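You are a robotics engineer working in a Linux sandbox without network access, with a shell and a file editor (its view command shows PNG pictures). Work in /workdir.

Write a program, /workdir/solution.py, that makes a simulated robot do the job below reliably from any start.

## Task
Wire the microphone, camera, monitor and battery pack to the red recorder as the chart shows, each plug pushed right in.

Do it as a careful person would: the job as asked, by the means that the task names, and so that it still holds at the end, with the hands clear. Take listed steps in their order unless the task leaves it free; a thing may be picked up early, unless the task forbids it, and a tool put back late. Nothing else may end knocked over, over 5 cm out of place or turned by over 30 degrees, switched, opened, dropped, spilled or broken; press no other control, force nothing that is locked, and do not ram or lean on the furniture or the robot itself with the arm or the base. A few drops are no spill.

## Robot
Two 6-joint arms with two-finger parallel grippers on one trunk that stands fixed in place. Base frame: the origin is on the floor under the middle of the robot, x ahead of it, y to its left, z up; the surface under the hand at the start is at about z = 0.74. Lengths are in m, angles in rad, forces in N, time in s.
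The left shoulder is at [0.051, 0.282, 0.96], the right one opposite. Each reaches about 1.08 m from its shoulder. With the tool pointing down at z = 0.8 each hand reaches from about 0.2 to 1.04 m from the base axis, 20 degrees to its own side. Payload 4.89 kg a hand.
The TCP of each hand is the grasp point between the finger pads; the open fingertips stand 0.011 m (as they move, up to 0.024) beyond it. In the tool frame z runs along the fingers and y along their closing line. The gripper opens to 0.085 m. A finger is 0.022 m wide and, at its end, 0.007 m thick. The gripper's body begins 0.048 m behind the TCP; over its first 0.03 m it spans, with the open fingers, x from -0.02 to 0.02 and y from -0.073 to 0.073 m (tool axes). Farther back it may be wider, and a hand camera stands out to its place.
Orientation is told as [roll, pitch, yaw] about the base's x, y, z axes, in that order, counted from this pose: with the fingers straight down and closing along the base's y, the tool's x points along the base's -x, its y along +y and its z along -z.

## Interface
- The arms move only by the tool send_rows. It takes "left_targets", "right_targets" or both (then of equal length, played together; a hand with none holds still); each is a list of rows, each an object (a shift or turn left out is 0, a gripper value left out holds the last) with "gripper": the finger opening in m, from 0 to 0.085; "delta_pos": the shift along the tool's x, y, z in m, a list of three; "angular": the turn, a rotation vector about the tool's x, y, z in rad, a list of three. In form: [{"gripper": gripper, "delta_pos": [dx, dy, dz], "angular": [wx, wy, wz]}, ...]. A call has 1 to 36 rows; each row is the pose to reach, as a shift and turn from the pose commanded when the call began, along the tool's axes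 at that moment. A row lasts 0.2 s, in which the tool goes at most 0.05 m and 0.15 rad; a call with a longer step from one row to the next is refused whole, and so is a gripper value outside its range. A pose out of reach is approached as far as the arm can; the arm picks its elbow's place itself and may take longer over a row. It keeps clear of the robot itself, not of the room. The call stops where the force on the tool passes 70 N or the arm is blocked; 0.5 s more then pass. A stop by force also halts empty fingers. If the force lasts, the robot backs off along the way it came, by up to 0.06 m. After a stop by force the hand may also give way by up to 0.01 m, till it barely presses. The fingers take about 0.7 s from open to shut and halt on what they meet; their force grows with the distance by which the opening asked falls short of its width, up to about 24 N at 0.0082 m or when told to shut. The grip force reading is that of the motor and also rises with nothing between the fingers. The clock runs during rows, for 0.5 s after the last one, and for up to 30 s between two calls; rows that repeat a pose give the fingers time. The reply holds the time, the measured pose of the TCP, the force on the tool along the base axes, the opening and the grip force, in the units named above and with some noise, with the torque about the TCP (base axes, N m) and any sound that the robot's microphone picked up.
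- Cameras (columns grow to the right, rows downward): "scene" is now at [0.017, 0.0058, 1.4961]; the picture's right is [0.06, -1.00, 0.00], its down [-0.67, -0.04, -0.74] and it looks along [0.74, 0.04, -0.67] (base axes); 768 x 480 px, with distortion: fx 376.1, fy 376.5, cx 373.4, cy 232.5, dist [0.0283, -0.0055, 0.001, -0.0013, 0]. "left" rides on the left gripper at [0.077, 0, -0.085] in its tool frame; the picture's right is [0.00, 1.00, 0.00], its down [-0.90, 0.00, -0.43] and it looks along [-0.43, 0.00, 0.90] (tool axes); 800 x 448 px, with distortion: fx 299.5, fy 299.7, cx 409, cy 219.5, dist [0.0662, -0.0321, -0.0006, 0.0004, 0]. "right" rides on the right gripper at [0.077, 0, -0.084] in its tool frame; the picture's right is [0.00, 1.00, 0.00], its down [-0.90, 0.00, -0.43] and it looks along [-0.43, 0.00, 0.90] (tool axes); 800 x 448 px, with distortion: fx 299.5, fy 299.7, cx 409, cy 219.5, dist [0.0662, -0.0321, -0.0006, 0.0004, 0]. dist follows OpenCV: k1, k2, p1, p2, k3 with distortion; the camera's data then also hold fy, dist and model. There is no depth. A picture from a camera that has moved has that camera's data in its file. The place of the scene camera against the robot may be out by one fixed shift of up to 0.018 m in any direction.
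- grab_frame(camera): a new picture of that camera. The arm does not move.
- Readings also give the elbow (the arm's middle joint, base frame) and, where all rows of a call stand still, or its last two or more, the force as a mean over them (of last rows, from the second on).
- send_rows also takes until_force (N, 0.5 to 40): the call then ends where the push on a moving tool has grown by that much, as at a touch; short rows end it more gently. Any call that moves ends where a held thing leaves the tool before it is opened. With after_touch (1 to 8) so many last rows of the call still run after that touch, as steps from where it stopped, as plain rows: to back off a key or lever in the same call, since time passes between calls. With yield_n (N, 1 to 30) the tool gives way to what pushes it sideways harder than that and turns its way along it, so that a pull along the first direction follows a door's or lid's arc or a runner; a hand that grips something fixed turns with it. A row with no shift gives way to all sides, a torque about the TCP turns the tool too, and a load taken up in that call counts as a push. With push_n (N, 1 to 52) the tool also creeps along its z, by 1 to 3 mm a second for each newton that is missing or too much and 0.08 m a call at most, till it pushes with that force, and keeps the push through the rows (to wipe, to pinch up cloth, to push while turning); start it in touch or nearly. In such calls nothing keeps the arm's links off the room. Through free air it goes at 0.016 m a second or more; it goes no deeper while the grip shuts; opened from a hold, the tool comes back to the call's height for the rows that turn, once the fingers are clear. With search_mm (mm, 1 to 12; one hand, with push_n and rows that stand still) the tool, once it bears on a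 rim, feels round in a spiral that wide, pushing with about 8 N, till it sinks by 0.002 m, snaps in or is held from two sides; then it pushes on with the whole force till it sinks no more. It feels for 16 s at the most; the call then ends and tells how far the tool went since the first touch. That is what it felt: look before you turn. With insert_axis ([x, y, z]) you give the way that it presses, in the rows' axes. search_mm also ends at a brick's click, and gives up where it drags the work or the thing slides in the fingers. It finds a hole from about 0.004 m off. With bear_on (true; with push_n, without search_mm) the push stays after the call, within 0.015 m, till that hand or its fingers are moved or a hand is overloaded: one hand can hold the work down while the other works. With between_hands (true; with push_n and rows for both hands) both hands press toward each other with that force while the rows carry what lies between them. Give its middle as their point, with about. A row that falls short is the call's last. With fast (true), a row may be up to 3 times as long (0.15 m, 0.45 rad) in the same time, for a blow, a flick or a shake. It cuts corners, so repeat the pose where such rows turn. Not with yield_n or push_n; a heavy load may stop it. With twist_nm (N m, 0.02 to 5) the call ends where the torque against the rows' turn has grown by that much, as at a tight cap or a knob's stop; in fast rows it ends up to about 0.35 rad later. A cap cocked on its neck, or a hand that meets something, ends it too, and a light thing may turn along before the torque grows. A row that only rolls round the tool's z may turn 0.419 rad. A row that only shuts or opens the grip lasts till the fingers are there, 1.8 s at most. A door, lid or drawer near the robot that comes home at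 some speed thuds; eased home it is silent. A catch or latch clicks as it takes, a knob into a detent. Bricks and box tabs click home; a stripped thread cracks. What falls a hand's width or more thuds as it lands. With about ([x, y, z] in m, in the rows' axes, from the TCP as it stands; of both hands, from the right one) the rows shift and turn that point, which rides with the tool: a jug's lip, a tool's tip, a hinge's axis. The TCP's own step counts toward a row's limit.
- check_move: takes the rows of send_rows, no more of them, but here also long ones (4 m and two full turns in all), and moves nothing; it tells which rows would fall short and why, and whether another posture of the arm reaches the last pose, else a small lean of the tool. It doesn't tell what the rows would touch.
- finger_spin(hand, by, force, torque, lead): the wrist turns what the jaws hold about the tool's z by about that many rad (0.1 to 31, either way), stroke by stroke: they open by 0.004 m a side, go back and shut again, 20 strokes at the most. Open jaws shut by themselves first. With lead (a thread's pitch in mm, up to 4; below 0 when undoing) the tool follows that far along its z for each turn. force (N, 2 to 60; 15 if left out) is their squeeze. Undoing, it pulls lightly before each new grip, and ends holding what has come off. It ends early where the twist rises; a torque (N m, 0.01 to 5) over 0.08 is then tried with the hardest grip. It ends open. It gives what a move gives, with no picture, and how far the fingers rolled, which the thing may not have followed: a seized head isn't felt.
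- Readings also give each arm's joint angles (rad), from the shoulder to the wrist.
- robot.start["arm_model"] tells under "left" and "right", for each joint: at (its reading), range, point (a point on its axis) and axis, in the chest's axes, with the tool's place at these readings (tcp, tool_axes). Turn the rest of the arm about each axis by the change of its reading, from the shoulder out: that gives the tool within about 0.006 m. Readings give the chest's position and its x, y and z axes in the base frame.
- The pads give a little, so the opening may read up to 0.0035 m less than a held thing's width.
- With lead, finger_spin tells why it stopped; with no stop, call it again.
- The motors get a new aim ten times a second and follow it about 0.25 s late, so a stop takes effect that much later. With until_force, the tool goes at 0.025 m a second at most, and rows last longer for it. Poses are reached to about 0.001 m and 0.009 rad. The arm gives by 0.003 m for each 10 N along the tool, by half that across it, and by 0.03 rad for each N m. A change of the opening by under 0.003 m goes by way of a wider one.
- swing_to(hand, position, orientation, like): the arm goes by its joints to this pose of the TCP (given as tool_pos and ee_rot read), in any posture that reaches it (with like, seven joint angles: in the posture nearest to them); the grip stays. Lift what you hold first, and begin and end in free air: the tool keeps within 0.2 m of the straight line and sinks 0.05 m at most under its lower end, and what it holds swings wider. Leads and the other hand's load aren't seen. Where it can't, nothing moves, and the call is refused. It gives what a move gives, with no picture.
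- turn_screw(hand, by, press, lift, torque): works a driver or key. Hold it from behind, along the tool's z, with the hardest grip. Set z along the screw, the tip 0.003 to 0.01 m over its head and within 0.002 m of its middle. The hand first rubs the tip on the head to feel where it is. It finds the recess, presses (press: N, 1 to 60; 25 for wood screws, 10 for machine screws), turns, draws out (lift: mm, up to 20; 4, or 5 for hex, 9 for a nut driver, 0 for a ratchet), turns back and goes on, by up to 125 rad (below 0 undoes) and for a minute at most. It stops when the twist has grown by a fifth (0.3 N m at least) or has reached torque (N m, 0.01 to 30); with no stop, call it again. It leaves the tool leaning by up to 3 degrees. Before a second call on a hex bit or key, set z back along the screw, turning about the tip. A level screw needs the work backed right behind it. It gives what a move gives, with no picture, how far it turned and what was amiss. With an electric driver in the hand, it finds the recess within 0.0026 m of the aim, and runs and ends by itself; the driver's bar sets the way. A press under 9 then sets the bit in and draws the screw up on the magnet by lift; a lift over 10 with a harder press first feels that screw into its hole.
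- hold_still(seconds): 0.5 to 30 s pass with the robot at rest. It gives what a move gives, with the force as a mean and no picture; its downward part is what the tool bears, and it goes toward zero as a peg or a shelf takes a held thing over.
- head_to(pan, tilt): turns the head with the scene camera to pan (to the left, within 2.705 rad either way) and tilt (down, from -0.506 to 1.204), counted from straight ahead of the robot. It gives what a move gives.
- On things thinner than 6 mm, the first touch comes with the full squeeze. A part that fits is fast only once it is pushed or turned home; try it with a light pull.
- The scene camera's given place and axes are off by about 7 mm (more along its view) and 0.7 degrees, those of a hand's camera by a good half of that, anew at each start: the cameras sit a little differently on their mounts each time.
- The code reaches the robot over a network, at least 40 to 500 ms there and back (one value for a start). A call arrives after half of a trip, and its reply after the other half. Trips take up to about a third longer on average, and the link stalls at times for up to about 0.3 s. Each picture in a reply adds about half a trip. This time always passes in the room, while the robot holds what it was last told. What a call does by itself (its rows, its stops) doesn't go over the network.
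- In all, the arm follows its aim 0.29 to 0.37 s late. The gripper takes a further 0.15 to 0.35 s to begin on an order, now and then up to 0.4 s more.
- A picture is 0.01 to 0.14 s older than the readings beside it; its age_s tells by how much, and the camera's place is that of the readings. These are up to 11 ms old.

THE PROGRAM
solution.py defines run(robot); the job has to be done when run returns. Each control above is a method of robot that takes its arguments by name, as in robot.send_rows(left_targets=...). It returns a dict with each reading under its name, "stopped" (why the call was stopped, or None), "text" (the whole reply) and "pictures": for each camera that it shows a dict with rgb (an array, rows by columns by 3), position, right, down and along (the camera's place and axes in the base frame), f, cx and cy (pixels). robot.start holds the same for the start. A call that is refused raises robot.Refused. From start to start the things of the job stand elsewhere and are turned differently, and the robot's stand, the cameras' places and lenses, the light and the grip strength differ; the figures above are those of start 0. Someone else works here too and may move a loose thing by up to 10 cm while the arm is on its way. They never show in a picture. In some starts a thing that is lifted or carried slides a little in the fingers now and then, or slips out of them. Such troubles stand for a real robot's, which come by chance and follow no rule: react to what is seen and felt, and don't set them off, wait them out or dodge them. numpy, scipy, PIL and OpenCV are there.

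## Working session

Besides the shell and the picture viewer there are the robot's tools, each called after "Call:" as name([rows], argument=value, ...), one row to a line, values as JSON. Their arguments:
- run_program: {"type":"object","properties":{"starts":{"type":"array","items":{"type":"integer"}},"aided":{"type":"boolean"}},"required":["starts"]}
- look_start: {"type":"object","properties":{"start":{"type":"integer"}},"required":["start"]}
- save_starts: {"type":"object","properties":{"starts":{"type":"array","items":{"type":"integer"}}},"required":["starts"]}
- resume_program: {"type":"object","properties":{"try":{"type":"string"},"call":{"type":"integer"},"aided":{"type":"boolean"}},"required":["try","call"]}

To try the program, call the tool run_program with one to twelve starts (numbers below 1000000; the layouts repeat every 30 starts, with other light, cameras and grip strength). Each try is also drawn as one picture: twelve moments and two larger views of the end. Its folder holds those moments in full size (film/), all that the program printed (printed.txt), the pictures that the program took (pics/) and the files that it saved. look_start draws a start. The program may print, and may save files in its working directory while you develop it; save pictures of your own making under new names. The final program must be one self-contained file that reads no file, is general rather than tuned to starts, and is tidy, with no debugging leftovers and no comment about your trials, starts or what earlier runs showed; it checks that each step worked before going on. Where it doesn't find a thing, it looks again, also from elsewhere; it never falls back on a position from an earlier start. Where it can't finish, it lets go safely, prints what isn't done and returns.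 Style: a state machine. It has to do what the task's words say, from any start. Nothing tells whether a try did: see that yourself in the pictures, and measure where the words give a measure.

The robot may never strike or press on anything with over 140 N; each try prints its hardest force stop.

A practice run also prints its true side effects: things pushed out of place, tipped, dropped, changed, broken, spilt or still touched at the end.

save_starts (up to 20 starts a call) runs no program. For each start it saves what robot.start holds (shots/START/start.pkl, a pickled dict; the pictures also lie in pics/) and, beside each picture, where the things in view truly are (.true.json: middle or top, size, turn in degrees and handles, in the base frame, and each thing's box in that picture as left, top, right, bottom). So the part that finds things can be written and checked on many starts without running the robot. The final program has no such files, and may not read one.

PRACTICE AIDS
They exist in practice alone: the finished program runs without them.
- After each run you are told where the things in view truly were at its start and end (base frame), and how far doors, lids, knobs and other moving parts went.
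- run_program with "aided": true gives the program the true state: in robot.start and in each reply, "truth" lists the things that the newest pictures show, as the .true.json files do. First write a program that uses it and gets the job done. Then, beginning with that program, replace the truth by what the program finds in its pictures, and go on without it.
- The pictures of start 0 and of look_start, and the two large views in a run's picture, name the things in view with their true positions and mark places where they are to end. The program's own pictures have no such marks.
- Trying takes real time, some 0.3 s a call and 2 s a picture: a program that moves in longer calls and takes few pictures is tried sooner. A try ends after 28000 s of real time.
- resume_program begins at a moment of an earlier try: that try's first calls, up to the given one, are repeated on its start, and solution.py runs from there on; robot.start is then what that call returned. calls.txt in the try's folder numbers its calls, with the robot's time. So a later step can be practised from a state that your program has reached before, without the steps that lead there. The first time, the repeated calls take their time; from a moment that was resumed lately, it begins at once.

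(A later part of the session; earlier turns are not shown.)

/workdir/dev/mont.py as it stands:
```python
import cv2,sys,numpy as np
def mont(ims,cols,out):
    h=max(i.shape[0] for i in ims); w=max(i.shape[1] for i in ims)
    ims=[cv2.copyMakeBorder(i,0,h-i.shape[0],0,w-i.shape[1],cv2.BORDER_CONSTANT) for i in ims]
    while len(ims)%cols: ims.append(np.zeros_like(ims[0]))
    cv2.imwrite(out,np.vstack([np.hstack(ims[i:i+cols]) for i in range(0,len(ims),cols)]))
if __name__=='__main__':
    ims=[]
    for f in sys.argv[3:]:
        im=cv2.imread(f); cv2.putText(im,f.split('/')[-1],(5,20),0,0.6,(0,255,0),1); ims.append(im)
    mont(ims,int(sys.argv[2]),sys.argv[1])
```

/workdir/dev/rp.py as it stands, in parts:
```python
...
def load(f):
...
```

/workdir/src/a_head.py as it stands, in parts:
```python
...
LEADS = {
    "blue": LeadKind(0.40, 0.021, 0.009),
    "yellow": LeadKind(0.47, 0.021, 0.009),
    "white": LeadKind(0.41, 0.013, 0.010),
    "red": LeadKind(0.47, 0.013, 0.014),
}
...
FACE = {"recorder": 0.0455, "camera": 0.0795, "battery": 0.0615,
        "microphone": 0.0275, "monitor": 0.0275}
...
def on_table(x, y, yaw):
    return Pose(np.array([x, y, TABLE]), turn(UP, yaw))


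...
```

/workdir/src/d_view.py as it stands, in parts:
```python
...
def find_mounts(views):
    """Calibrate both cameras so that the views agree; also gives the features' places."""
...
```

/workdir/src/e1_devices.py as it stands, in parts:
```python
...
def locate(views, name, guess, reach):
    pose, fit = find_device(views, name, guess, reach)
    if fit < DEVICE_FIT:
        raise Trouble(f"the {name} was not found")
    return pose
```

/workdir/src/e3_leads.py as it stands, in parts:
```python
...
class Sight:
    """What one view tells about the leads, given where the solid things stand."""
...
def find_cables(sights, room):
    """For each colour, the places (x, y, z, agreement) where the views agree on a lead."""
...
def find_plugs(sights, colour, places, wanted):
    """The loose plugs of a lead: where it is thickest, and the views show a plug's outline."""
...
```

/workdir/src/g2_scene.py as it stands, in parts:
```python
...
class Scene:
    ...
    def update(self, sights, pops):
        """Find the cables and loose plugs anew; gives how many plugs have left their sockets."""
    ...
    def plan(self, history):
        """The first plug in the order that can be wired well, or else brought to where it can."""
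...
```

```bash
cd /workdir; cat src/h_job.py dev/dbg.py
```

```text
# ------------------------------------------------------------ the state machine

# Poses for taking pictures, given as PARK is.
SURVEY = [(0.68, 0.28, 1.02, 0, 0, 0), (0.78, 0.20, 1.0, 0, 0, 75), (0.80, 0.14, 1.0, -25, 0, 0),
          (0.87, 0.24, 1.0, 0, -25, -35), (0.82, 0.32, 1.0, 0, 0, -80), (0.66, 0.32, 1.0, 0, 22, -20)]
# These are counted from the chart's foot.
LOOKS = [(-0.18, 0.22, 1.01, -20, 5, 20), (-0.06, 0.30, 1.01, -5, -30, -85),
         (-0.30, 0.17, 1.02, -10, -25, -5)]
MORE_LOOKS = [(-0.04, 0.17, 1.0, -25, -30, -80), (-0.17, 0.36, 1.0, 0, -10, -50),
              (-0.27, 0.15, 1.0, -5, -15, -15)]
SETBACKS = 40      # troubles and shifts of plugs, in all
SNAG_TRIES = 3
PULL_LIMIT = 30


def expect(stopped):
    if stopped:
        raise Trouble(f"a move was stopped: {stopped}")


class Job:
    """Each state is a method that does one step, checks it and returns the next state."""

    def __init__(self, robot):
        self.arms, self.rng = Arms(robot), np.random.default_rng(0)
        self.mounts = self.scene = self.move = self.snag = None
        self.snags, self.snag_tries = [], {}
        self.held = {}        # by hand, the move whose plug is in its fingers
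        self.history = []     # the moves that put no plug into its socket
        self.setbacks = 0
        self.troubles = 0     # since the last move that went well

    def run(self):
        state = self.survey
        while state and self.setbacks < SETBACKS + 4:
            try:
                state = state()
            except Trouble as trouble:
                print(f"{state.__name__}: {trouble}")
                self.setbacks += 1
                self.troubles += 1
                state = self.recover
        missing = self.scene.open_sockets() if self.scene else SOCKETS
        print("Not done: " + ", ".join(map(str, missing)) if missing else "All four leads are wired.")

    # ---- looking

    def arm(self, hand):
        return arm_at(hand, self.arms.pose(hand), hand_balls(self.arms.opening(hand)))

    def view(self, hand):
        pose = self.arms.pose(hand)
        view = View(hand, self.arms.picture(hand), pose, self.arms.opening(hand),
                    np.vstack([arm_at(hand, pose, np.zeros((0, 4))), self.arm(OTHER[hand])]))
        return view.calibrate(self.mounts[hand]) if self.mounts else view

    def tour(self, stations, origin=(0, 0, 0)):
        """Take both hands through poses high over the table, with a picture at each."""
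        views = []
        for values in stations:
            aside = self.rng.uniform((-0.04, -0.02, 0), (0, 0.02, 0.02)) * (self.troubles > 1)
            paths = {hand: straight_path(self.arms.pose(hand), station(hand, values, origin + aside))
                     for hand in HANDS}
            expect(self.arms.follow(paths, opening=0.0, settle=1))
            views += [self.view(hand) for hand in HANDS]
        return views

    def read_leads(self, views):
        """Find the leads in the views; a pop that no empty socket explains puts all plugs in doubt."""
        scene, sights = self.scene, [Sight(view, self.scene.room) for view in views]
        if scene.update(sights, self.arms.pops) < self.arms.pops:
            scene.doubted = list(scene.plugged)
        self.arms.pops = 0
        self.snags = [] if scene.plugged else [*device_snags(scene), *chart_snags(scene, sights)]

    # ---- moving

    def obstacles(self, hand, colour=None, plug=None):
        return self.scene.obstacles(self.arm(OTHER[hand]), colour, plug)

    def travel(self, hand, goal, tool, obstacles, opening=None, tether=None):
        """Go by a clear route; close to cables go by feel, and turn back if one catches."""
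        arms = self.arms
        path = find_route(hand, arms.pose(hand), goal, tool, obstacles, self.rng, tether)
        if path is None:
            raise Trouble(f"no clear way for the {hand} hand")
        wary = maximum_filter1d(obstacles.cable_clearance(*arm_balls(hand, path, tool)[:2]) < 0.005, 13)
        cuts = np.unique(np.r_[0, np.flatnonzero(np.diff(wary)), len(wary) - 1])
        for first, last in zip(cuts, cuts[1:]):
            feel = {"until_force": min(4 + 2 * self.troubles, 20)} if wary[last] else {}
            stopped = arms.follow({hand: path[first:last + 1]}, opening, settle=1, **feel)
            if stopped:
                reached = first + np.argmin(distance(path.p[first:last + 1], arms.pose(hand).p))
                arms.follow({hand: path[max(reached, 1)::-1]}, pace=0.7)
                expect(stopped)

    def travel_empty(self, hand, goal):
        if distance(self.arms.pose(hand).p, goal.p) > 0.01:
            self.travel(hand, goal, hand_balls(self.arms.opening(hand)), self.obstacles(hand))

    def carry(self, move, goal):
        kind, other_end = LEADS[move.colour], self.scene.other_end(move.colour, move.plug)
        slack = max(kind.length - 0.08, *(distance(end.p + FINGERTIP * end.R[:, 2], other_end)
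                                          for end in (goal, self.arms.pose(move.hand))))
        self.travel(move.hand, goal, carrying(move.grasp, kind),
                    self.obstacles(move.hand, move.colour), tether=(other_end, slack))
        self.check_hold(move)

    def back_off(self, hand):
        """Draw an empty hand back along its fingers, as far as there is room."""
        pose = self.arms.pose(hand)
        poses = pose.shifted(-np.outer(np.arange(0, 0.061, 0.01), pose.R[:, 2]))
        centres, radii, room = arm_balls(hand, poses, body_balls(self.arms.opening(hand)))
        gap = self.obstacles(hand).clearance(centres, radii)
        free = np.cumprod((room >= min(room[0], 0.003)) & (gap >= min(gap[0], 0.005) - 0.001))
        self.arms.line(hand, poses[free.sum() - 1], pace=0.4)

    def withdraw(self, hand):
        """Take an empty hand up to where it begins to look."""
        if self.arms.pose(hand).p[2] < 0.99:
            self.back_off(hand)
        self.travel_empty(hand, station(hand, LOOKS[0], level(self.scene.room.chart.p)))

    # ---- handling a plug

    def check_hold(self, move):
        if self.arms.opening(move.hand) < min(move.grasp.width, THICK) - 0.004:
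            raise Trouble(f"the {move.colour} plug is not in the fingers")

    def reach_for(self, move):
        """Bring the open fingers before the plug, and see that it still lies there."""
        hand, grasp = move.hand, move.grasp
        self.travel(hand, grasp.tool.shifted(-STAND_OFF * grasp.tool.R[:, 2]), hand_balls(grasp.opening),
                    self.obstacles(hand, move.colour, move.plug), grasp.opening)
        plug = confirm_plug(Sight(self.view(hand), self.scene.room), move.colour, move.plug)
        if plug is None and not any(move.likeness(earlier) for earlier in self.history[-1:]):
            raise Trouble(f"the {move.colour} plug is not where it was seen")
        if plug and grasp.width > CABLE:
            grasp.tool, move.plug = plug @ move.plug.inverse() @ grasp.tool, plug

    def close_on(self, move):
        """Put the fingers round the plug and close them."""
        arms, hand, grasp = self.arms, move.hand, move.grasp
        along = grasp.tool.R[:, 2]
        expect(arms.line_exactly(hand, grasp.tool.shifted(-0.02 * along)))
        arms.line(hand, grasp.tool, until_force=5, settle=1)
        if distance(arms.pose(hand).p, grasp.tool.p) > 0.004:
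            raise Trouble("the fingers met something on their way to the plug")
        shallow = abs(grasp.roll) > 0.2 or grasp.width == CABLE
        if shallow:
            arms.grip(hand, grasp.width + 0.005)
            arms.shift(hand, -0.006 * UP, until_force=3)
        self.held[hand] = move
        for _ in range(2):
            if arms.grip(hand, 0.0) < grasp.width + 0.0007 or not shallow:
                break
            arms.grip(hand, arms.opening(hand) + 0.0035)
            arms.shift(hand, 0.005 * along, until_force=5)
        else:
            arms.grip(hand, 0.0)
        self.check_hold(move)
        if arms.opening(hand) > LEADS[move.colour].width + 0.005:
            raise Trouble(f"the fingers hold more than the {move.colour} plug")
        grasp.held = Pose((arms.pose(hand).inverse() @ move.plug).p * [1, 0, 1], grasp.held.R)

    def learn_seat(self, move):
        """Tell from the opening how a flat plug sits in the fingers."""
        grasp, width = move.grasp, self.arms.opening(move.hand)
        flat = LEADS[move.colour].width
        if abs(width - grasp.width) > 0.005:
            grasp.held = Pose(grasp.held.p, grasp.held.R @ turn(UP, np.pi / 2))
            grasp.width = flat + THICK - grasp.width
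            cost, move.spin = plan_insertion(move.hand, grasp, move.socket, self.scene.room,
                                             self.obstacles(move.hand, move.colour),
                                             self.scene.other_end(move.colour, move.plug))
            if cost > 30:
                raise Trouble(f"the {move.colour} plug sits the wrong way in the fingers")
        elif grasp.width == flat:
            askew = np.clip((width - flat) / 0.0063, 0, abs(grasp.roll)) * np.sign(grasp.roll)
            grasp.held = Pose(grasp.held.p, grasp.held.R @ turn(UP, -askew))

    def tool_for_socket(self, height):
        move = self.move
        return (self.scene.room.seated(move.socket, move.spin) @ move.grasp.held.inverse()).shifted(height * UP)

    def put_down(self, move, goal):
        self.carry(move, goal.shifted(0.02 * UP))
        self.arms.line(move.hand, goal, until_force=4)

    def release(self, hand):
        move = self.held.pop(hand)
        self.arms.grip(hand, max(self.arms.opening(hand), move.grasp.width) + 0.01)
        self.scene.guess_lead(move)

    def drag(self, move, way):
        """Draw a held plug along a way in short steps, minding the pull."""
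        arms, hand = self.arms, move.hand
        for point in way:
            start = arms.pose(hand)
            goal = waypoint(move, self.snag.origin, point, self.obstacles(hand, move.colour), start)
            path, steps = straight_path(start, goal), int(distance(start.p, goal.p) / 0.05) + 1
            for step in range(1, steps + 1):
                arms.line(hand, path[40 * step // steps], pace=0.35)
                self.check_hold(move)
                if arms.force(hand) > PULL_LIMIT:
                    raise Trouble(f"the {move.colour} lead is stuck fast")

    # ---- the states

    def survey(self):
        """Calibrate the cameras and find the devices, the chart and the leads."""
        self.mounts = self.scene = None
        views = self.tour(SURVEY)
        self.mounts, features = find_mounts(views)
        views = [view.calibrate(self.mounts[view.hand]) for view in views]
        devices = {name: locate(views, name, on_table(0.83, -0.03, -np.pi / 2), (0.55, 0.2))
                   for name in FACE}
        self.scene = Scene(Room(find_chart(views, features, devices["recorder"]), devices))
        self.read_leads(views)
        return self.choose if self.scene.all_seen() else self.look

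    def look(self):
        """Find the devices, the cables and the loose plugs as they are now."""
        room, views = self.scene.room, []
        for stations in (LOOKS, MORE_LOOKS):
            views += self.tour(stations, level(room.chart.p))
            for name, pose in room.devices.items():
                room.devices[name] = locate(views, name, pose, (0.13, 0.13))
            self.read_leads(views)
            if self.scene.all_seen():
                break
        return self.choose

    def choose(self):
        """Pick the next plug, the hand for it and the way to hold it."""
        scene = self.scene
        self.move = self.snag = None
        if self.setbacks >= SETBACKS:
            return self.finish
        while scene.doubted and not self.move:
            socket = scene.doubted.pop()
            self.move = scene.plan_press(socket) if socket in scene.plugged else None
        if self.move:
            return self.press_again
        if not scene.open_sockets():
            return self.finish
        for snag in self.snags:
            tries = self.snag_tries.get((snag.colour, snag.thing), 0)
            if tries < SNAG_TRIES:
                self.snag, self.snag_tries[snag.colour, snag.thing] = snag, tries + 1
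                return self.take_caught
        self.move = scene.plan(self.history)
        return self.take

    def take(self):
        """Take the plug and lift it."""
        move = self.move
        self.travel_empty(OTHER[move.hand], station(OTHER[move.hand], PARK))
        self.reach_for(move)
        self.close_on(move)
        expect(self.arms.shift(move.hand, 0.03 * UP, pace=0.4))
        self.check_hold(move)
        if not move.socket:
            return self.lay_down
        if LEADS[move.colour].flat:
            self.learn_seat(move)
        return self.aim

    def aim(self):
        """Carry the plug over its socket, and see from close by where the socket is."""
        move, room = self.move, self.scene.room
        name = move.socket.device
        self.carry(move, self.tool_for_socket(HOVER))
        pose, fit = find_device([self.view(move.hand)], name, room.devices[name], (0.13, 0.13))
        if fit > DEVICE_FIT:
            before, room.devices[name] = room.mouth(move.socket), pose
            if distance(room.mouth(move.socket).p, before.p) > 0.015:
                raise Trouble(f"the {name} has moved")
        return self.insert

    def insert(self):
        """Feel the plug into its socket and push until it snaps home."""
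        arms, move = self.arms, self.move
        above = self.tool_for_socket(LEADS[move.colour].tip + 0.008)
        for search in (4, 6):
            expect(arms.line_exactly(move.hand, above, pace=0.6))
            for push in (16, 20):
                if arms.feel_down(move.hand, push, search):
                    self.scene.plugged[move.socket] = move.spin
                    return self.let_go
                self.check_hold(move)
            pops = arms.pops
            arms.shift(move.hand, (above.p[2] + 0.005 - arms.pose(move.hand).p[2]) * UP, pace=0.3)
            arms.pops = pops
        raise Trouble(f"the {move.socket} did not go in")

    def press_again(self):
        """Take hold of a plug that may have come loose in its socket, and push it home."""
        move = self.move
        self.travel_empty(OTHER[move.hand], station(OTHER[move.hand], PARK))
        self.reach_for(move)
        self.close_on(move)
        if self.arms.feel_down(move.hand, 16, 2):
            self.scene.doubted = []
        return self.let_go

    def lay_down(self):
        """Put the held plug on the table at the spot that was chosen for it."""
        move = self.move
        self.put_down(move, laying(move.grasp, move.plug, move.spot))
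        self.history.append(move)
        self.setbacks += 1
        return self.let_go

    def let_go(self):
        """Open the fingers and draw the hand back and up."""
        hand, self.move, self.troubles = self.move.hand, None, 0
        self.release(hand)
        self.withdraw(hand)
        return self.survey if self.snag else self.look

    def plan_pull(self, hand, plug, other_arm, pitch):
        colour = self.snag.colour
        grasps = self.scene.grasps(hand, colour, plug, other_arm, pitch, FOR_SHIFTING)
        moves = [Move(hand, colour, plug, grasps[k], grasps.cost[k]) for k in np.argsort(grasps.cost)[:30]]
        for move in moves:
            move.cost += 3 * sum(move.likeness(earlier) for earlier in self.history)
        if least_cost(moves) > HOPELESS:
            raise Trouble(f"the caught {colour} lead is out of reach")
        return cheapest(moves)

    def take_caught(self):
        """Take the plug by which a caught lead is to be drawn out."""
        snag, other = self.snag, OTHER[self.snag.hand]
        self.move = move = self.plan_pull(snag.hand, snag.plug, parked_arm(other), 90)
        socket = next(socket for socket, plug in self.scene.tasks() if plug is snag.plug)
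        _, move.spot = self.scene.best_spot(move, socket)
        self.travel_empty(other, station(other, PARK))
        self.reach_for(move)
        self.close_on(move)
        move.grasp.tool = self.arms.pose(move.hand).shifted(0.001 * UP)
        self.arms.line(move.hand, move.grasp.tool)
        return self.lead_round if snag.far_plug else self.hold_thing

    def lead_round(self):
        """While one hand anchors its end, the other works the far end out along the chart's foot."""
        arms, snag = self.arms, self.snag
        hand = OTHER[snag.hand]
        far = self.plan_pull(hand, snag.far_plug, self.arm(snag.hand), 105)
        self.reach_for(far)
        self.close_on(far)
        anchor = arms.pose(snag.hand)
        slack = abs(snag.origin.local(anchor.p + FINGERTIP * anchor.R[:, 2])[1]) - CHART_WIDTH / 2 - 0.022
        arms.shift(snag.hand, -SIDE[snag.hand] * slack * snag.origin.R[:, 1], until_force=3)
        self.drag(far, ROUND_CHART)
        self.release(hand)
        self.back_off(hand)
        return self.hold_thing

    def hold_thing(self):
        """Set the free hand's shut fingers on the thing under which the lead is caught."""
        arms, snag = self.arms, self.snag
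        hand = OTHER[snag.hand]
        hold = plan_hold(hand, snag.holds, self.obstacles(hand))
        along = hold.R[:, 2]
        self.travel(hand, hold.shifted(-0.04 * along), hand_balls(0), self.obstacles(hand), 0.0)
        if not arms.line(hand, hold.shifted(0.012 * along), until_force=6) and arms.force(hand) < 2:
            raise Trouble(f"the {snag.thing} was not felt")
        if snag.press:
            arms.shift(hand, snag.press * along, pace=0.1)
        return self.draw_out

    def draw_out(self):
        """Pull the lead out from under the thing that the other hand holds."""
        snag, move = self.snag, self.move
        other = OTHER[move.hand]
        self.arms.line(move.hand, move.grasp.tool, pace=0.4)
        self.drag(move, snag.way)
        if self.arms.force(move.hand) > 5:
            raise Trouble(f"the {snag.colour} lead is still caught")
        self.snag_tries[snag.colour, snag.thing] = SNAG_TRIES
        self.scene.cables[snag.colour] = np.zeros((0, 3))
        self.back_off(other)
        self.travel_empty(other, station(other, PARK))
        return self.lay_down

    def recover(self):
        """After trouble: put back what is held, get clear and look anew."""
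        arms = self.arms
        if self.move:
            self.history.append(self.move)
        self.move = None
        if not self.scene:
            return self.survey
        for hand, move in reversed(list(self.held.items())):
            if arms.opening(hand) > 0.002 and distance(arms.pose(hand).p, move.grasp.tool.p) > 0.005:
                try:
                    self.put_down(move, move.grasp.tool)
                except Trouble:
                    arms.shift(hand, (TABLE - arms.pose(hand).p[2]) * UP, until_force=4)
            self.release(hand)
        for hand in sorted(HANDS, key=lambda hand: -arms.pose(hand).p[2]):
            self.withdraw(hand)
        return self.survey if self.snag else self.look

    def finish(self):
        """Take both hands clear; a plug that pops meanwhile is seen to."""
        for hand in HANDS:
            self.travel_empty(hand, station(hand, PARK))
        return self.look if self.arms.pops and self.setbacks < SETBACKS else None


def run(robot):
    Job(robot).run()

# ======== development only
import pickle,time,os
np.set_printoptions(precision=3,suppress=True,linewidth=200)
_T0=time.time(); _N=[0]; _J=[None]; _CAP=3600; _STOP=None; _ALL=[s for p in WIRING.values() for s in p]; RELIEF=0.01
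class _Abort(BaseException): pass
def _mm(v): return np.round(1000*np.asarray(v),1)
def _save(name,obj):
    _N[0]+=1; pickle.dump(obj,open(f'{_N[0]:03d}_{name}.pkl','wb'))
def _plain(o):
    if isinstance(o,Pose): return ('P',np.array(o.p),np.array(o.R))
    if isinstance(o,Socket): return ('S',_ALL.index(o))
    if isinstance(o,dict): return {_plain(k):_plain(v) for k,v in o.items()}
    if isinstance(o,(list,set)): return [_plain(v) for v in o]
    if isinstance(o,(Room,Scene,Mount,Move,Grasp,Snag)): return ('O',type(o).__name__,_plain(o.__dict__))
    return o
def _unplain(o):
    if isinstance(o,tuple) and o and isinstance(o[0],str):
        if o[0]=='P': return Pose(o[1],o[2])
        if o[0]=='S': return _ALL[o[1]]
        if o[0]=='O':
            x=object.__new__(globals()[o[1]]); x.__dict__.update(_unplain(o[2]))
            if o[1]=='Scene' and isinstance(x.plugged,list): x.plugged={s:0.0 for s in x.plugged}; x.doubted=[]
            return x
    if isinstance(o,dict): return {_unplain(k):_unplain(v) for k,v in o.items()}
    if isinstance(o,list): return [_unplain(v) for v in o]
    return o
class _Robot:
    def __init__(s,r): s.r=r; s.start=r.start; s.Refused=r.Refused; s.calls=0; s.pics=[]; s.heard=[]
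    def send_rows(s,**k):
        s.calls+=1; o=s.r.send_rows(**k)
        h='left' if 'left_targets' in k else 'right'; st=(o['stopped'] or '').replace('; the commanded pose is now the measured one','')[:95]
        if o.get('heard'): s.heard.append(o['heard'])
        _F.write(f"{s.calls} t{o.get('clock',0):.0f} {h[0]} n{len(k[h+'_targets'])} {' '.join(f'{a[:5]}={b}' for a,b in k.items() if 'targ' not in a and 'axis' not in a)} p{_mm(o[h+'_tool_pos'])} F{np.array(o[h+'_ft_force']).round(1)} T{np.linalg.norm(o[h+'_ft_torque']):.2f} w{o[h+'_gripper_width']:.4f} {(o.get('heard') or '').upper()} {st} {[v for a,v in o.items() if 'went' in a] or ''}\n"); _F.flush()
        return o
    def grab_frame(s,camera):
        s.calls+=1; o=s.r.grab_frame(camera=camera); p=dict(o['pictures'][camera]); p['rgb']=cv2.imencode('.jpg',np.asarray(p['rgb'],np.uint8),[1,98,cv2.IMWRITE_JPEG_SAMPLING_FACTOR,cv2.IMWRITE_JPEG_SAMPLING_FACTOR_444])[1]
        if o.get('heard'): _log('HEARD AT PICTURE',o['heard'])
        s.pics.append((camera,p,{k:v for k,v in _J[0].arms.reading.items() if k not in('pictures','text','truth','arm_model')},o.get('truth'))); return o
def _log(*a): _F.write(' '.join(str(x) for x in a)+'\n'); _F.flush()
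def _truth(r,name):
    T={tuple(t['centre']) for p in r.pics for t in (p[3] or []) if t['name']==name}; return np.array(list(T)).reshape(-1,3)
def _wrap(name):
    f=getattr(Job,name)
    def g(self):
        if name=='choose' and time.time()-_T0>_CAP: print('TIME CAP'); raise _Abort
        if name=='take' and _STOP=='snags': raise _Abort
        r=self.arms.robot; r.pics=[]; t=time.time(); c=time.process_time(); before=_plain(dict(mounts=self.mounts,scene=self.scene,move=self.move,snag=self.snag,history=self.history,calls=r.calls,reading={k:v for k,v in self.arms.reading.items() if k not in('pictures','text','truth','arm_model')}))
        _log(f'== {name} (call {r.calls})')
        try: return f(self)
        except Trouble as e: _log('TROUBLE',e); print(f'[{_N[0]+1}]',end=' '); raise
        finally:
            _save(name,dict(before=before,after=_plain(dict(mounts=self.mounts,scene=self.scene,move=self.move,snag=self.snag)),pics=r.pics)) if r.pics or name in('choose','let_go','recover') else None
            m=self.move; sc=self.scene
            if name in('choose','take_caught') and m: _log('   plan',m.hand,m.colour,m.socket or ('shift',_mm(m.spot.p-m.plug.p) if m.spot else '',m.spot.R[:,2].round(1) if m.spot else ''),f'cost {m.grasp.cost:.1f}/{m.cost:.1f} pitch {np.degrees(np.arccos(m.grasp.held.R[2,2])):.0f} roll {np.degrees(m.grasp.roll):.0f} plug',_mm(m.plug.p),m.plug.R[:,2].round(2),'w',m.grasp.width)
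            if name in('look','survey') and sc and sc.loose:
                for col in LEADS:
                    T=_truth(r,col+' plug')
                    _log('  ',col,len(sc.cables[col]),'in',2-len(sc.open_sockets(col)),[(_mm(p.p).round().tolist(),round(float(np.degrees(np.arcsin(p.R[2,2])))),round(float(np.degrees(np.arcsin(p.R[2,1])))),_mm(min(T-p.p,key=np.linalg.norm)).round().tolist() if len(T) else '') for p in sc.loose[col]])
                if self.snags: _log('   snags',[(s.colour,s.thing,s.hand,bool(s.far_plug)) for s in self.snags])
                if sc.doubted: _log('   DOUBTED',len(sc.doubted))
            if name=='aim' and m and m.socket:
                P=self.arms.pose(m.hand)@m.grasp.held; T=_truth(r,m.colour+' plug'); k=LEADS[m.colour]
                _log('   inhand err',_mm(min(P.local(T),key=np.linalg.norm)-[0,0,(k.tip-RELIEF)/2]) if len(T) else '','mouth moved',_mm(sc.room.mouth(m.socket).p-_unplain(before['scene']).room.mouth(m.socket).p))
            _log(f'   {name} took {time.time()-t:.0f}s cpu {time.process_time()-c:.0f}s file {_N[0]}')
    g.__name__=name; setattr(Job,name,g)
for _n in ('survey','look','choose','take','aim','insert','press_again','lay_down','let_go','recover','finish','take_caught','lead_round','hold_thing','draw_out'):
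    if hasattr(Job,_n): _wrap(_n)
_fd=find_device
def find_device(views,name,*a):
    o=_fd(views,name,*a)
    if len(views)==1 or o[1]<0.3: _log('   device',name,len(views),round(o[1],2))
    return o
def run(robot):
    global _F
    _F=open('log.txt','w'); r=_Robot(robot); j=_J[0]=Job(r)
    try: j.run()
    except _Abort: pass
    finally: print('plugged',len(j.scene.plugged) if j.scene else None,'setbacks',j.setbacks,'calls',r.calls,[h for h in r.heard if h!='snap'],f'real {time.time()-_T0:.0f}s cpu {time.process_time():.0f}s')
```

```bash
cd /workdir; cat dev/lib.py dev/rp.py dev/data.py dev/mk.sh dev/lg.sh dev/sm.sh; ls dev data | head -120; free -m; ps aux --sort=-rss | head -5
```

```text
import glob
for _f in sorted(glob.glob('/workdir/src/[a-y]*_*.py')): exec(compile(open(_f).read(),_f,'exec'))
import pickle,time
np.set_printoptions(precision=3,suppress=True,linewidth=160)
# after lib.py: replay of saved states
import glob,sys,re; sys.path.insert(0,'/workdir/dev')
from mont import mont
_ALL=[s for p in WIRING.values() for s in p]; RELIEF=0.01; _src=open('/workdir/dev/dbg.py').read(); exec(_src[_src.index('def _plain'):_src.index('class _Robot')])
class _R: pass
def load(f):
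    d=pickle.load(open(f,'rb')); b,a=_unplain(d['before']),_unplain(d['after']); V=[]
    for cam,p,rd,tr in d['pics']:
        p=dict(p); p['rgb']=cv2.imdecode(p['rgb'],1); ro=_R(); ro.start=rd; A=Arms(ro); balls=[]
        for h in HANDS:
            c,rad,_=arm_balls(h,stack([A.pose(h)]),hand_balls(A.opening(h)) if h!=cam else np.zeros((0,4))); balls.append(np.column_stack([c[0],rad]))
        v=View(cam,p,A.pose(cam),A.opening(cam),np.concatenate(balls)); v.truth=tr or []; v.reading=rd
        V.append(v.calibrate(a['mounts'][cam]) if a['mounts'] else v)
    return b,a,V
def bgr(v,g=0.75): return np.ascontiguousarray((255*(v.raw/255.)**g).astype(np.uint8)[...,::-1])
def wire(img,v,plug,kind,col=(0,255,0),k=1,o=(0,0)):
    c=np.array(list(itertools.product((-1,1),repeat=3)))*[THICK/2,kind.width/2,BODY/2]
    q=(v.project(plug.points(c))[0]+0.5-o)*k-0.5
    for i,j in itertools.combinations(range(8),2):
        if bin(i^j).count('1')==1: cv2.line(img,tuple(np.int32(q[i]*16)),tuple(np.int32(q[j]*16)),col,1,cv2.LINE_AA,4)
    t=(v.project(plug.points([(0,0,BODY/2),(0,0,BODY/2+kind.tip)]))[0]+0.5-o)*k-0.5
    cv2.line(img,tuple(np.int32(t[0]*16)),tuple(np.int32(t[1]*16)),col,1,cv2.LINE_AA,4)
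def txt(img,s): cv2.putText(img,s,(3,13),0,0.42,(0,0,0),3); cv2.putText(img,s,(3,13),0,0.42,(255,255,255),1); return img
# after lib.py: survey views of a layout
import glob,sys; sys.path.insert(0,'/workdir/dev')
from mont import mont
TRUTH=pickle.load(open('/workdir/data/truth.pkl','rb')); exec(open('/workdir/dev/xbase.py').read())
class _R: pass
def mkview(f,hand):
    r,l=pickle.load(open(f,'rb')); ro=_R(); ro.start=l; A=Arms(ro); balls=[]
    for h in HANDS:
        c,rad,_=arm_balls(h,stack([A.pose(h)]),hand_balls(A.opening(h)) if h!=hand else np.zeros((0,4))); balls.append(np.column_stack([c[0],rad]))
    return View(hand,r['pictures'][hand],A.pose(hand),A.opening(hand),np.concatenate(balls))
def rawviews(s):
    d=glob.glob(f'/workdir/runs/01[123]_start{s+30}')[0]
    return [mkview(f'{d}/{h[0].upper()}{i}.pkl',h) for h in HANDS for i in range(6)]
def survey(s):
    V=rawviews(s); M,X=pickle.load(open(f'/workdir/data/m{s}.pkl','rb'))
    return [v.calibrate(Mount(*M[v.hand])) for v in V],X
def bgr(v,g=0.75): return np.ascontiguousarray((255*(v.raw/255.)**g).astype(np.uint8)[...,::-1])
def room_of(s):
    c,D=pickle.load(open(f'/workdir/data/room{s}.pkl','rb')); return Room(Pose(*c),{n:Pose(*P) for n,P in D.items()})
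#!/bin/bash
cd /workdir; cat src/[a-y]*_*.py dev/dbg.py $@ > solution.py; python3 -c "import solution"
#!/bin/bash
# lg.sh RUN START FROMCALL TOCALL
awk -v a=$3 -v b=$4 '$1+0>=a && $1 ~ /^[0-9]+$/ && $1+0<=b {p=1} $1 ~ /^[0-9]+$/ && $1+0>b {exit} p' runs/0$1_start$2/log.txt | grep -v -E 'took|^   (blue|yellow|white|red|plan|device)' | sed -E 's/stopped in row/STOP/; s/ \((left|right) hand\)//; s/the force on the tool changed.*//; s/it sank and bears.*/sank/; s/\.[0-9]([] ])/\1/g; s/ +/ /g; s/\[ /[/g; s/ \]/]/g; s/ t[0-9]+ / /; s/w0\.0/w/' | cut -c1-110
#!/bin/bash
# summary of a try
for d in "$@"; do echo "#### $d"; grep -E '^==|took|plan|TROUBLE|POP|snags|DOUBT|inhand' $d/log.txt | awk '/took/{if($1!="choose") printf "%s[%s] ", $1,$7} /plan|TROUBLE|POP|snags|DOUBT/{print ""; printf "%s :: ", substr($0,1,170)} /inhand/{printf "%s ", $0}' | sed 's/array//g; s/  */ /g'; echo; done
data:
cal0.pkl
cal1.pkl
cal10.pkl
cal11.pkl
cal12.pkl
cal13.pkl
cal14.pkl
cal15.pkl
cal16.pkl
cal17.pkl
cal18.pkl
cal19.pkl
cal2.pkl
cal20.pkl
cal21.pkl
cal22.pkl
cal23.pkl
cal24.pkl
cal25.pkl
cal26.pkl
cal27.pkl
cal28.pkl
cal29.pkl
cal3.pkl
cal4.pkl
cal5.pkl
cal6.pkl
cal7.pkl
cal8.pkl
cal9.pkl
charts.pkl
m0.pkl
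m1.pkl
m10.pkl
m11.pkl
m12.pkl
m13.pkl
m14.pkl
m15.pkl
m16.pkl
m17.pkl
m18.pkl
m19.pkl
m2.pkl
m20.pkl
m21.pkl
m22.pkl
m23.pkl
m24.pkl
m25.pkl
m26.pkl
m27.pkl
m28.pkl
m29.pkl
m3.pkl
m4.pkl
m5.pkl
m6.pkl
m7.pkl
m8.pkl
m9.pkl
mean.pkl
room0.pkl
room1.pkl
room10.pkl
room11.pkl
room12.pkl
room13.pkl
room14.pkl
room15.pkl
room16.pkl
room17.pkl
room18.pkl
room19.pkl
room2.pkl
room20.pkl
room21.pkl
room22.pkl
room23.pkl
room24.pkl
room25.pkl
room26.pkl
room27.pkl
room28.pkl
room29.pkl
room3.pkl
room4.pkl
room5.pkl
room6.pkl
room7.pkl
room8.pkl
room9.pkl
scene0.pkl
scene1.pkl
scene10.pkl
scene11.pkl
scene12.pkl
scene13.pkl
scene14.pkl
scene15.pkl
scene16.pkl
scene17.pkl
scene18.pkl
scene19.pkl
scene2.pkl
scene20.pkl
scene21.pkl
scene22.pkl
scene23.pkl
scene24.pkl
scene25.pkl
scene26.pkl
scene27.pkl
scene28.pkl
scene29.pkl
scene3.pkl
scene4.pkl
scene5.pkl
scene6.pkl
               total        used        free      shared  buff/cache   available
Mem:            3987         369        3617          13         249        3618
Swap:              0           0           0
USER       PID %CPU %MEM    VSZ   RSS TTY      STAT START   TIME COMMAND
root         1  0.6  0.3  68560 14036 ?        S<Ll Dec21   3:32 /process_api --firecracker-init --addr 0.0.0.0:2024 --max-ws-buffer-size 32768 --block-local-connections --log-vsock-port 5002 --control-vsock-port 5001 --listen-vsock-port 2024 --tcp-readiness-only --auth-required
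agent    18392  0.0  0.1   7112  4212 ?        R    04:00   0:00 ps aux --sort=-rss
agent      446  0.0  0.0   6232  3688 ?        Ss   Dec21   0:01 bash /dev/fd/3
```

```bash
cd /workdir; ls runs | tr '\n' ' '; ls runs/025_start70 | tr '\n' ' '; df -h /workdir | tail -1; head -5 dev/x[1-7].py | cut -c1-200
```

```text
002_start1 004_start0 005_start11 006_start0 006_start11 006_start20 006_start22 006_start3 006_start8 007_start3 008_start20 009_start2 010_start2 011_start30 011_start31 011_start32 011_start33 011_start34 011_start35 011_start36 011_start37 011_start38 011_start39 011_start40 011_start41 012_start42 012_start43 012_start44 012_start45 012_start46 012_start47 012_start48 012_start49 012_start50 013_start51 013_start52 013_start53 013_start54 013_start55 013_start56 013_start57 013_start58 013_start59 014_start12 014_start16 014_start17 014_start19 014_start23 014_start27 015_start0 015_start29 015_start4 015_start6 015_start8 016_start17 016_start19 016_start29 016_start6 016_start8 016_start9 017_start11 017_start13 017_start17 017_start19 017_start2 017_start9 018_start17 018_start2 018_start9 019_start11 019_start16 019_start17 019_start2 019_start23 019_start9 020_start0 020_start1 020_start20 020_start22 020_start3 020_start5 021_start3 022_start0 023_start3 024_start0 025_start60 025_start62 025_start63 025_start64 025_start66 025_start67 025_start68 025_start69 025_start70 025_start72 025_start77 025_start89 001_survey.pkl 002_choose.pkl 003_take.pkl 004_aim.pkl 005_let_go.pkl 006_look.pkl 007_choose.pkl 008_take.pkl 009_aim.pkl 010_let_go.pkl 011_recover.pkl 012_look.pkl 013_choose.pkl 014_take.pkl 015_recover.pkl 016_look.pkl 017_choose.pkl 018_take.pkl 019_let_go.pkl 020_look.pkl 021_choose.pkl 022_take.pkl 023_aim.pkl 024_let_go.pkl 025_look.pkl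 026_choose.pkl 027_take.pkl 028_aim.pkl 029_let_go.pkl 030_look.pkl 031_choose.pkl 032_take.pkl 033_let_go.pkl 034_look.pkl 035_choose.pkl 036_take.pkl 037_aim.pkl 038_let_go.pkl 039_look.pkl 040_choose.pkl 041_take.pkl 042_aim.pkl 043_let_go.pkl 044_look.pkl 045_choose.pkl 046_take.pkl 047_aim.pkl 048_let_go.pkl 049_look.pkl 050_choose.pkl 051_take.pkl 052_aim.pkl 053_let_go.pkl 054_look.pkl calls.txt film film.png log.txt pics printed.txt solution.py /dev/vda        252G  4.7G   77G   6% /
==> dev/x1.py <==
PLAN={16:('left',-0.10,[(0.80,0.16,0.87),(0.70,0.02,0.87),(0.52,-0.08,0.87)]),
      27:('right',0.10,[(0.90,-0.28,0.80),(0.72,-0.22,0.87),(0.54,-0.10,0.87)]),
      12:('right',0.10,[(0.80,-0.10,0.86),(0.66,0.0,0.87),(0.52,0.10,0.87)]),
      17:('left',-0.05,[(1.0,0.26,0.78),(0.88,0.24,0.93),(0.62,0.34,0.95)]),
      19:('left',-0.10,[(0.90,0.19,0.80),(0.72,0.08,0.87),(0.52,-0.08,0.87)]),

==> dev/x2.py <==
PLAN={6:('blueR',[(0,0,0.015),(0.10,0.03,0.015),(0.17,0.12,0.03),(0.17,0.2,0.12)]),
      8:('blueR',[(0,0,0.015),(0.10,0.03,0.015),(0.13,0.10,0.03),(0.10,0.2,0.14)]),
      29:('blueR',[(0,0,0.03),(0,0.05,0.12),(0,0.15,0.2)]),
      4:('whiteR',[(0,0,0.03),(0,0.05,0.12),(0,0.15,0.2)]),
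      0:('blueR',[(0,0,0.03),(0,0.05,0.12),(0,0.15,0.2)])}

==> dev/x3.py <==
PLAN={6:[('blueR','recorder',[(0.69,-0.315,0.765),(0.80,-0.28,0.77),(0.86,-0.20,0.80),(0.87,-0.05,0.88),(0.85,0.08,0.97)])],
      29:[('blueR','recorder',[(0.735,-0.17,0.765),(0.83,-0.17,0.77),(0.89,-0.08,0.80),(0.88,0.05,0.88),(0.83,0.15,0.98)])],
      8:[('blueR','battery',[(0.83,-0.385,0.765),(0.91,-0.37,0.78),(0.95,-0.28,0.81),(0.93,-0.15,0.9)])],
      17:[('redL','short',0),('redR','long',0)],19:[('redL','short',0),('redR','long',0)],9:[('redR','short',0),('redL','long',0)]}
def reachable(h,tip,R):

==> dev/x4.py <==
BOTH={6,9,11,17,19,21,23,24,26}
INSIDE={2:'right',12:'left',13:'right',14:'right',16:'right',25:'right',27:'right',29:'right'}
def reachable(h,tip,R,least=0):
    base=ARM_BASE*mirror(h); d=unit((np.asarray(tip)-base)*[1,1,0])
    Rs=turn(np.cross(d,UP),np.radians(np.arange(least,66,3.)))@R; P=Pose(tip-FINGERTIP*Rs[...,2],Rs)

==> dev/x5.py <==
def run(robot):
    A=XA(robot); s=layout_of(robot); t=TRUTH[s]
    dev,ch,room,table,chart=true_boxes(t); x0,y0=chart.p[:2]
    obs=lambda k:Obstacles(dev+ch+room+[table],A.other(k))
    A.follow({k:straight_path(A.pose(k),tilted(k,[0.58,0.36,1.03],0,0,0)) for k in HANDS},0.0)

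==> dev/x6.py <==
BOTH={6,9,11,17,19,21,23,24,26}
INSIDE={2:'right',12:'left',13:'right',14:'right',16:'right',25:'right',27:'right',29:'right'}
def reachable(h,tip,R,least=0):
    base=ARM_BASE*mirror(h); d=unit((np.asarray(tip)-base)*[1,1,0])
    Rs=turn(np.cross(d,UP),np.radians(np.arange(least,66,3.)))@R; P=Pose(tip-FINGERTIP*Rs[...,2],Rs)

==> dev/x7.py <==
MODE='rock'
def run(robot):
    A=Arms(robot); h=min(HANDS,key=lambda h:A.pose(h).p[2]); P=A.pose(h); down=(P.R.T@-UP).tolist()
    print('z',P.R[:,2].round(2),'y',P.R[:,1].round(2),[k for k in robot.start if 'left' not in k and 'right' not in k])
    def say(n):
```

```bash
cd /workdir; cat > dev/prof.py <<'E'
exec(open('dev/lib.py').read()); exec(open('dev/rp.py').read())
import cProfile,pstats,resource,tracemalloc
cv2.setNumThreads(1)
def rss(): return resource.getrusage(resource.RUSAGE_SELF).ru_maxrss//1024
print('rss',rss())
b,a,V=load('runs/025_start70/'+sys.argv[1]); sc=b['scene'] or a['scene']; print(len(V),'rss',rss())
def T(n,f):
    t=time.process_time(); o=f(); print(n,round(time.process_time()-t,2),'rss',rss()); return o
if 'survey' in sys.argv[1]:
    T('mounts',lambda:find_mounts(V))
    T('devices',lambda:[locate(V,n,on_table(0.83,-0.03,-np.pi/2),(0.55,0.2)) for n in FACE])
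else: T('devices',lambda:[locate(V,n,p,(0.13,0.13)) for n,p in sc.room.devices.items()])
S=T('sights',lambda:[Sight(v,sc.room) for v in V])
C=T('cables',lambda:find_cables(S,sc.room))
for c in LEADS: T('plugs '+c,lambda:find_plugs(S,c,C[c],2))
T('update',lambda:sc.update(S,0))
T('plan',lambda:sc.plan([]))
E
OMP_NUM_THREADS=1 python3 dev/prof.py 012_look.pkl; OMP_NUM_THREADS=1 python3 dev/prof.py 001_survey.pkl; grep took runs/025_start70/log.txt | awk '{n[$1]++; c[$1]+=$5} END{for(k in n) print k,n[k],c[k]}'; env | grep -i -E 'thread|omp'
```

```text
rss 92
6 rss 142
devices 3.43 rss 198
sights 1.26 rss 238
cables 2.03 rss 238
plugs blue 1.29 rss 238
plugs yellow 0.5 rss 242
plugs white 0.33 rss 242
plugs red 0.64 rss 242
update 4.47 rss 242
plan 0.15 rss 242
rss 93
12 rss 180
mounts 10.05 rss 260
devices 9.16 rss 263
sights 2.1 rss 363
cables 3.29 rss 363
plugs blue 0.78 rss 371
plugs yellow 0.94 rss 377
plugs white 0.68 rss 377
plugs red 0.98 rss 377
update 8.13 rss 377
plan 0.23 rss 377
insert 8 0
survey 1 31
let_go 10 15
choose 11 13
lay_down 2 3
take 11 61
recover 2 5
aim 8 23
look 11 121
```

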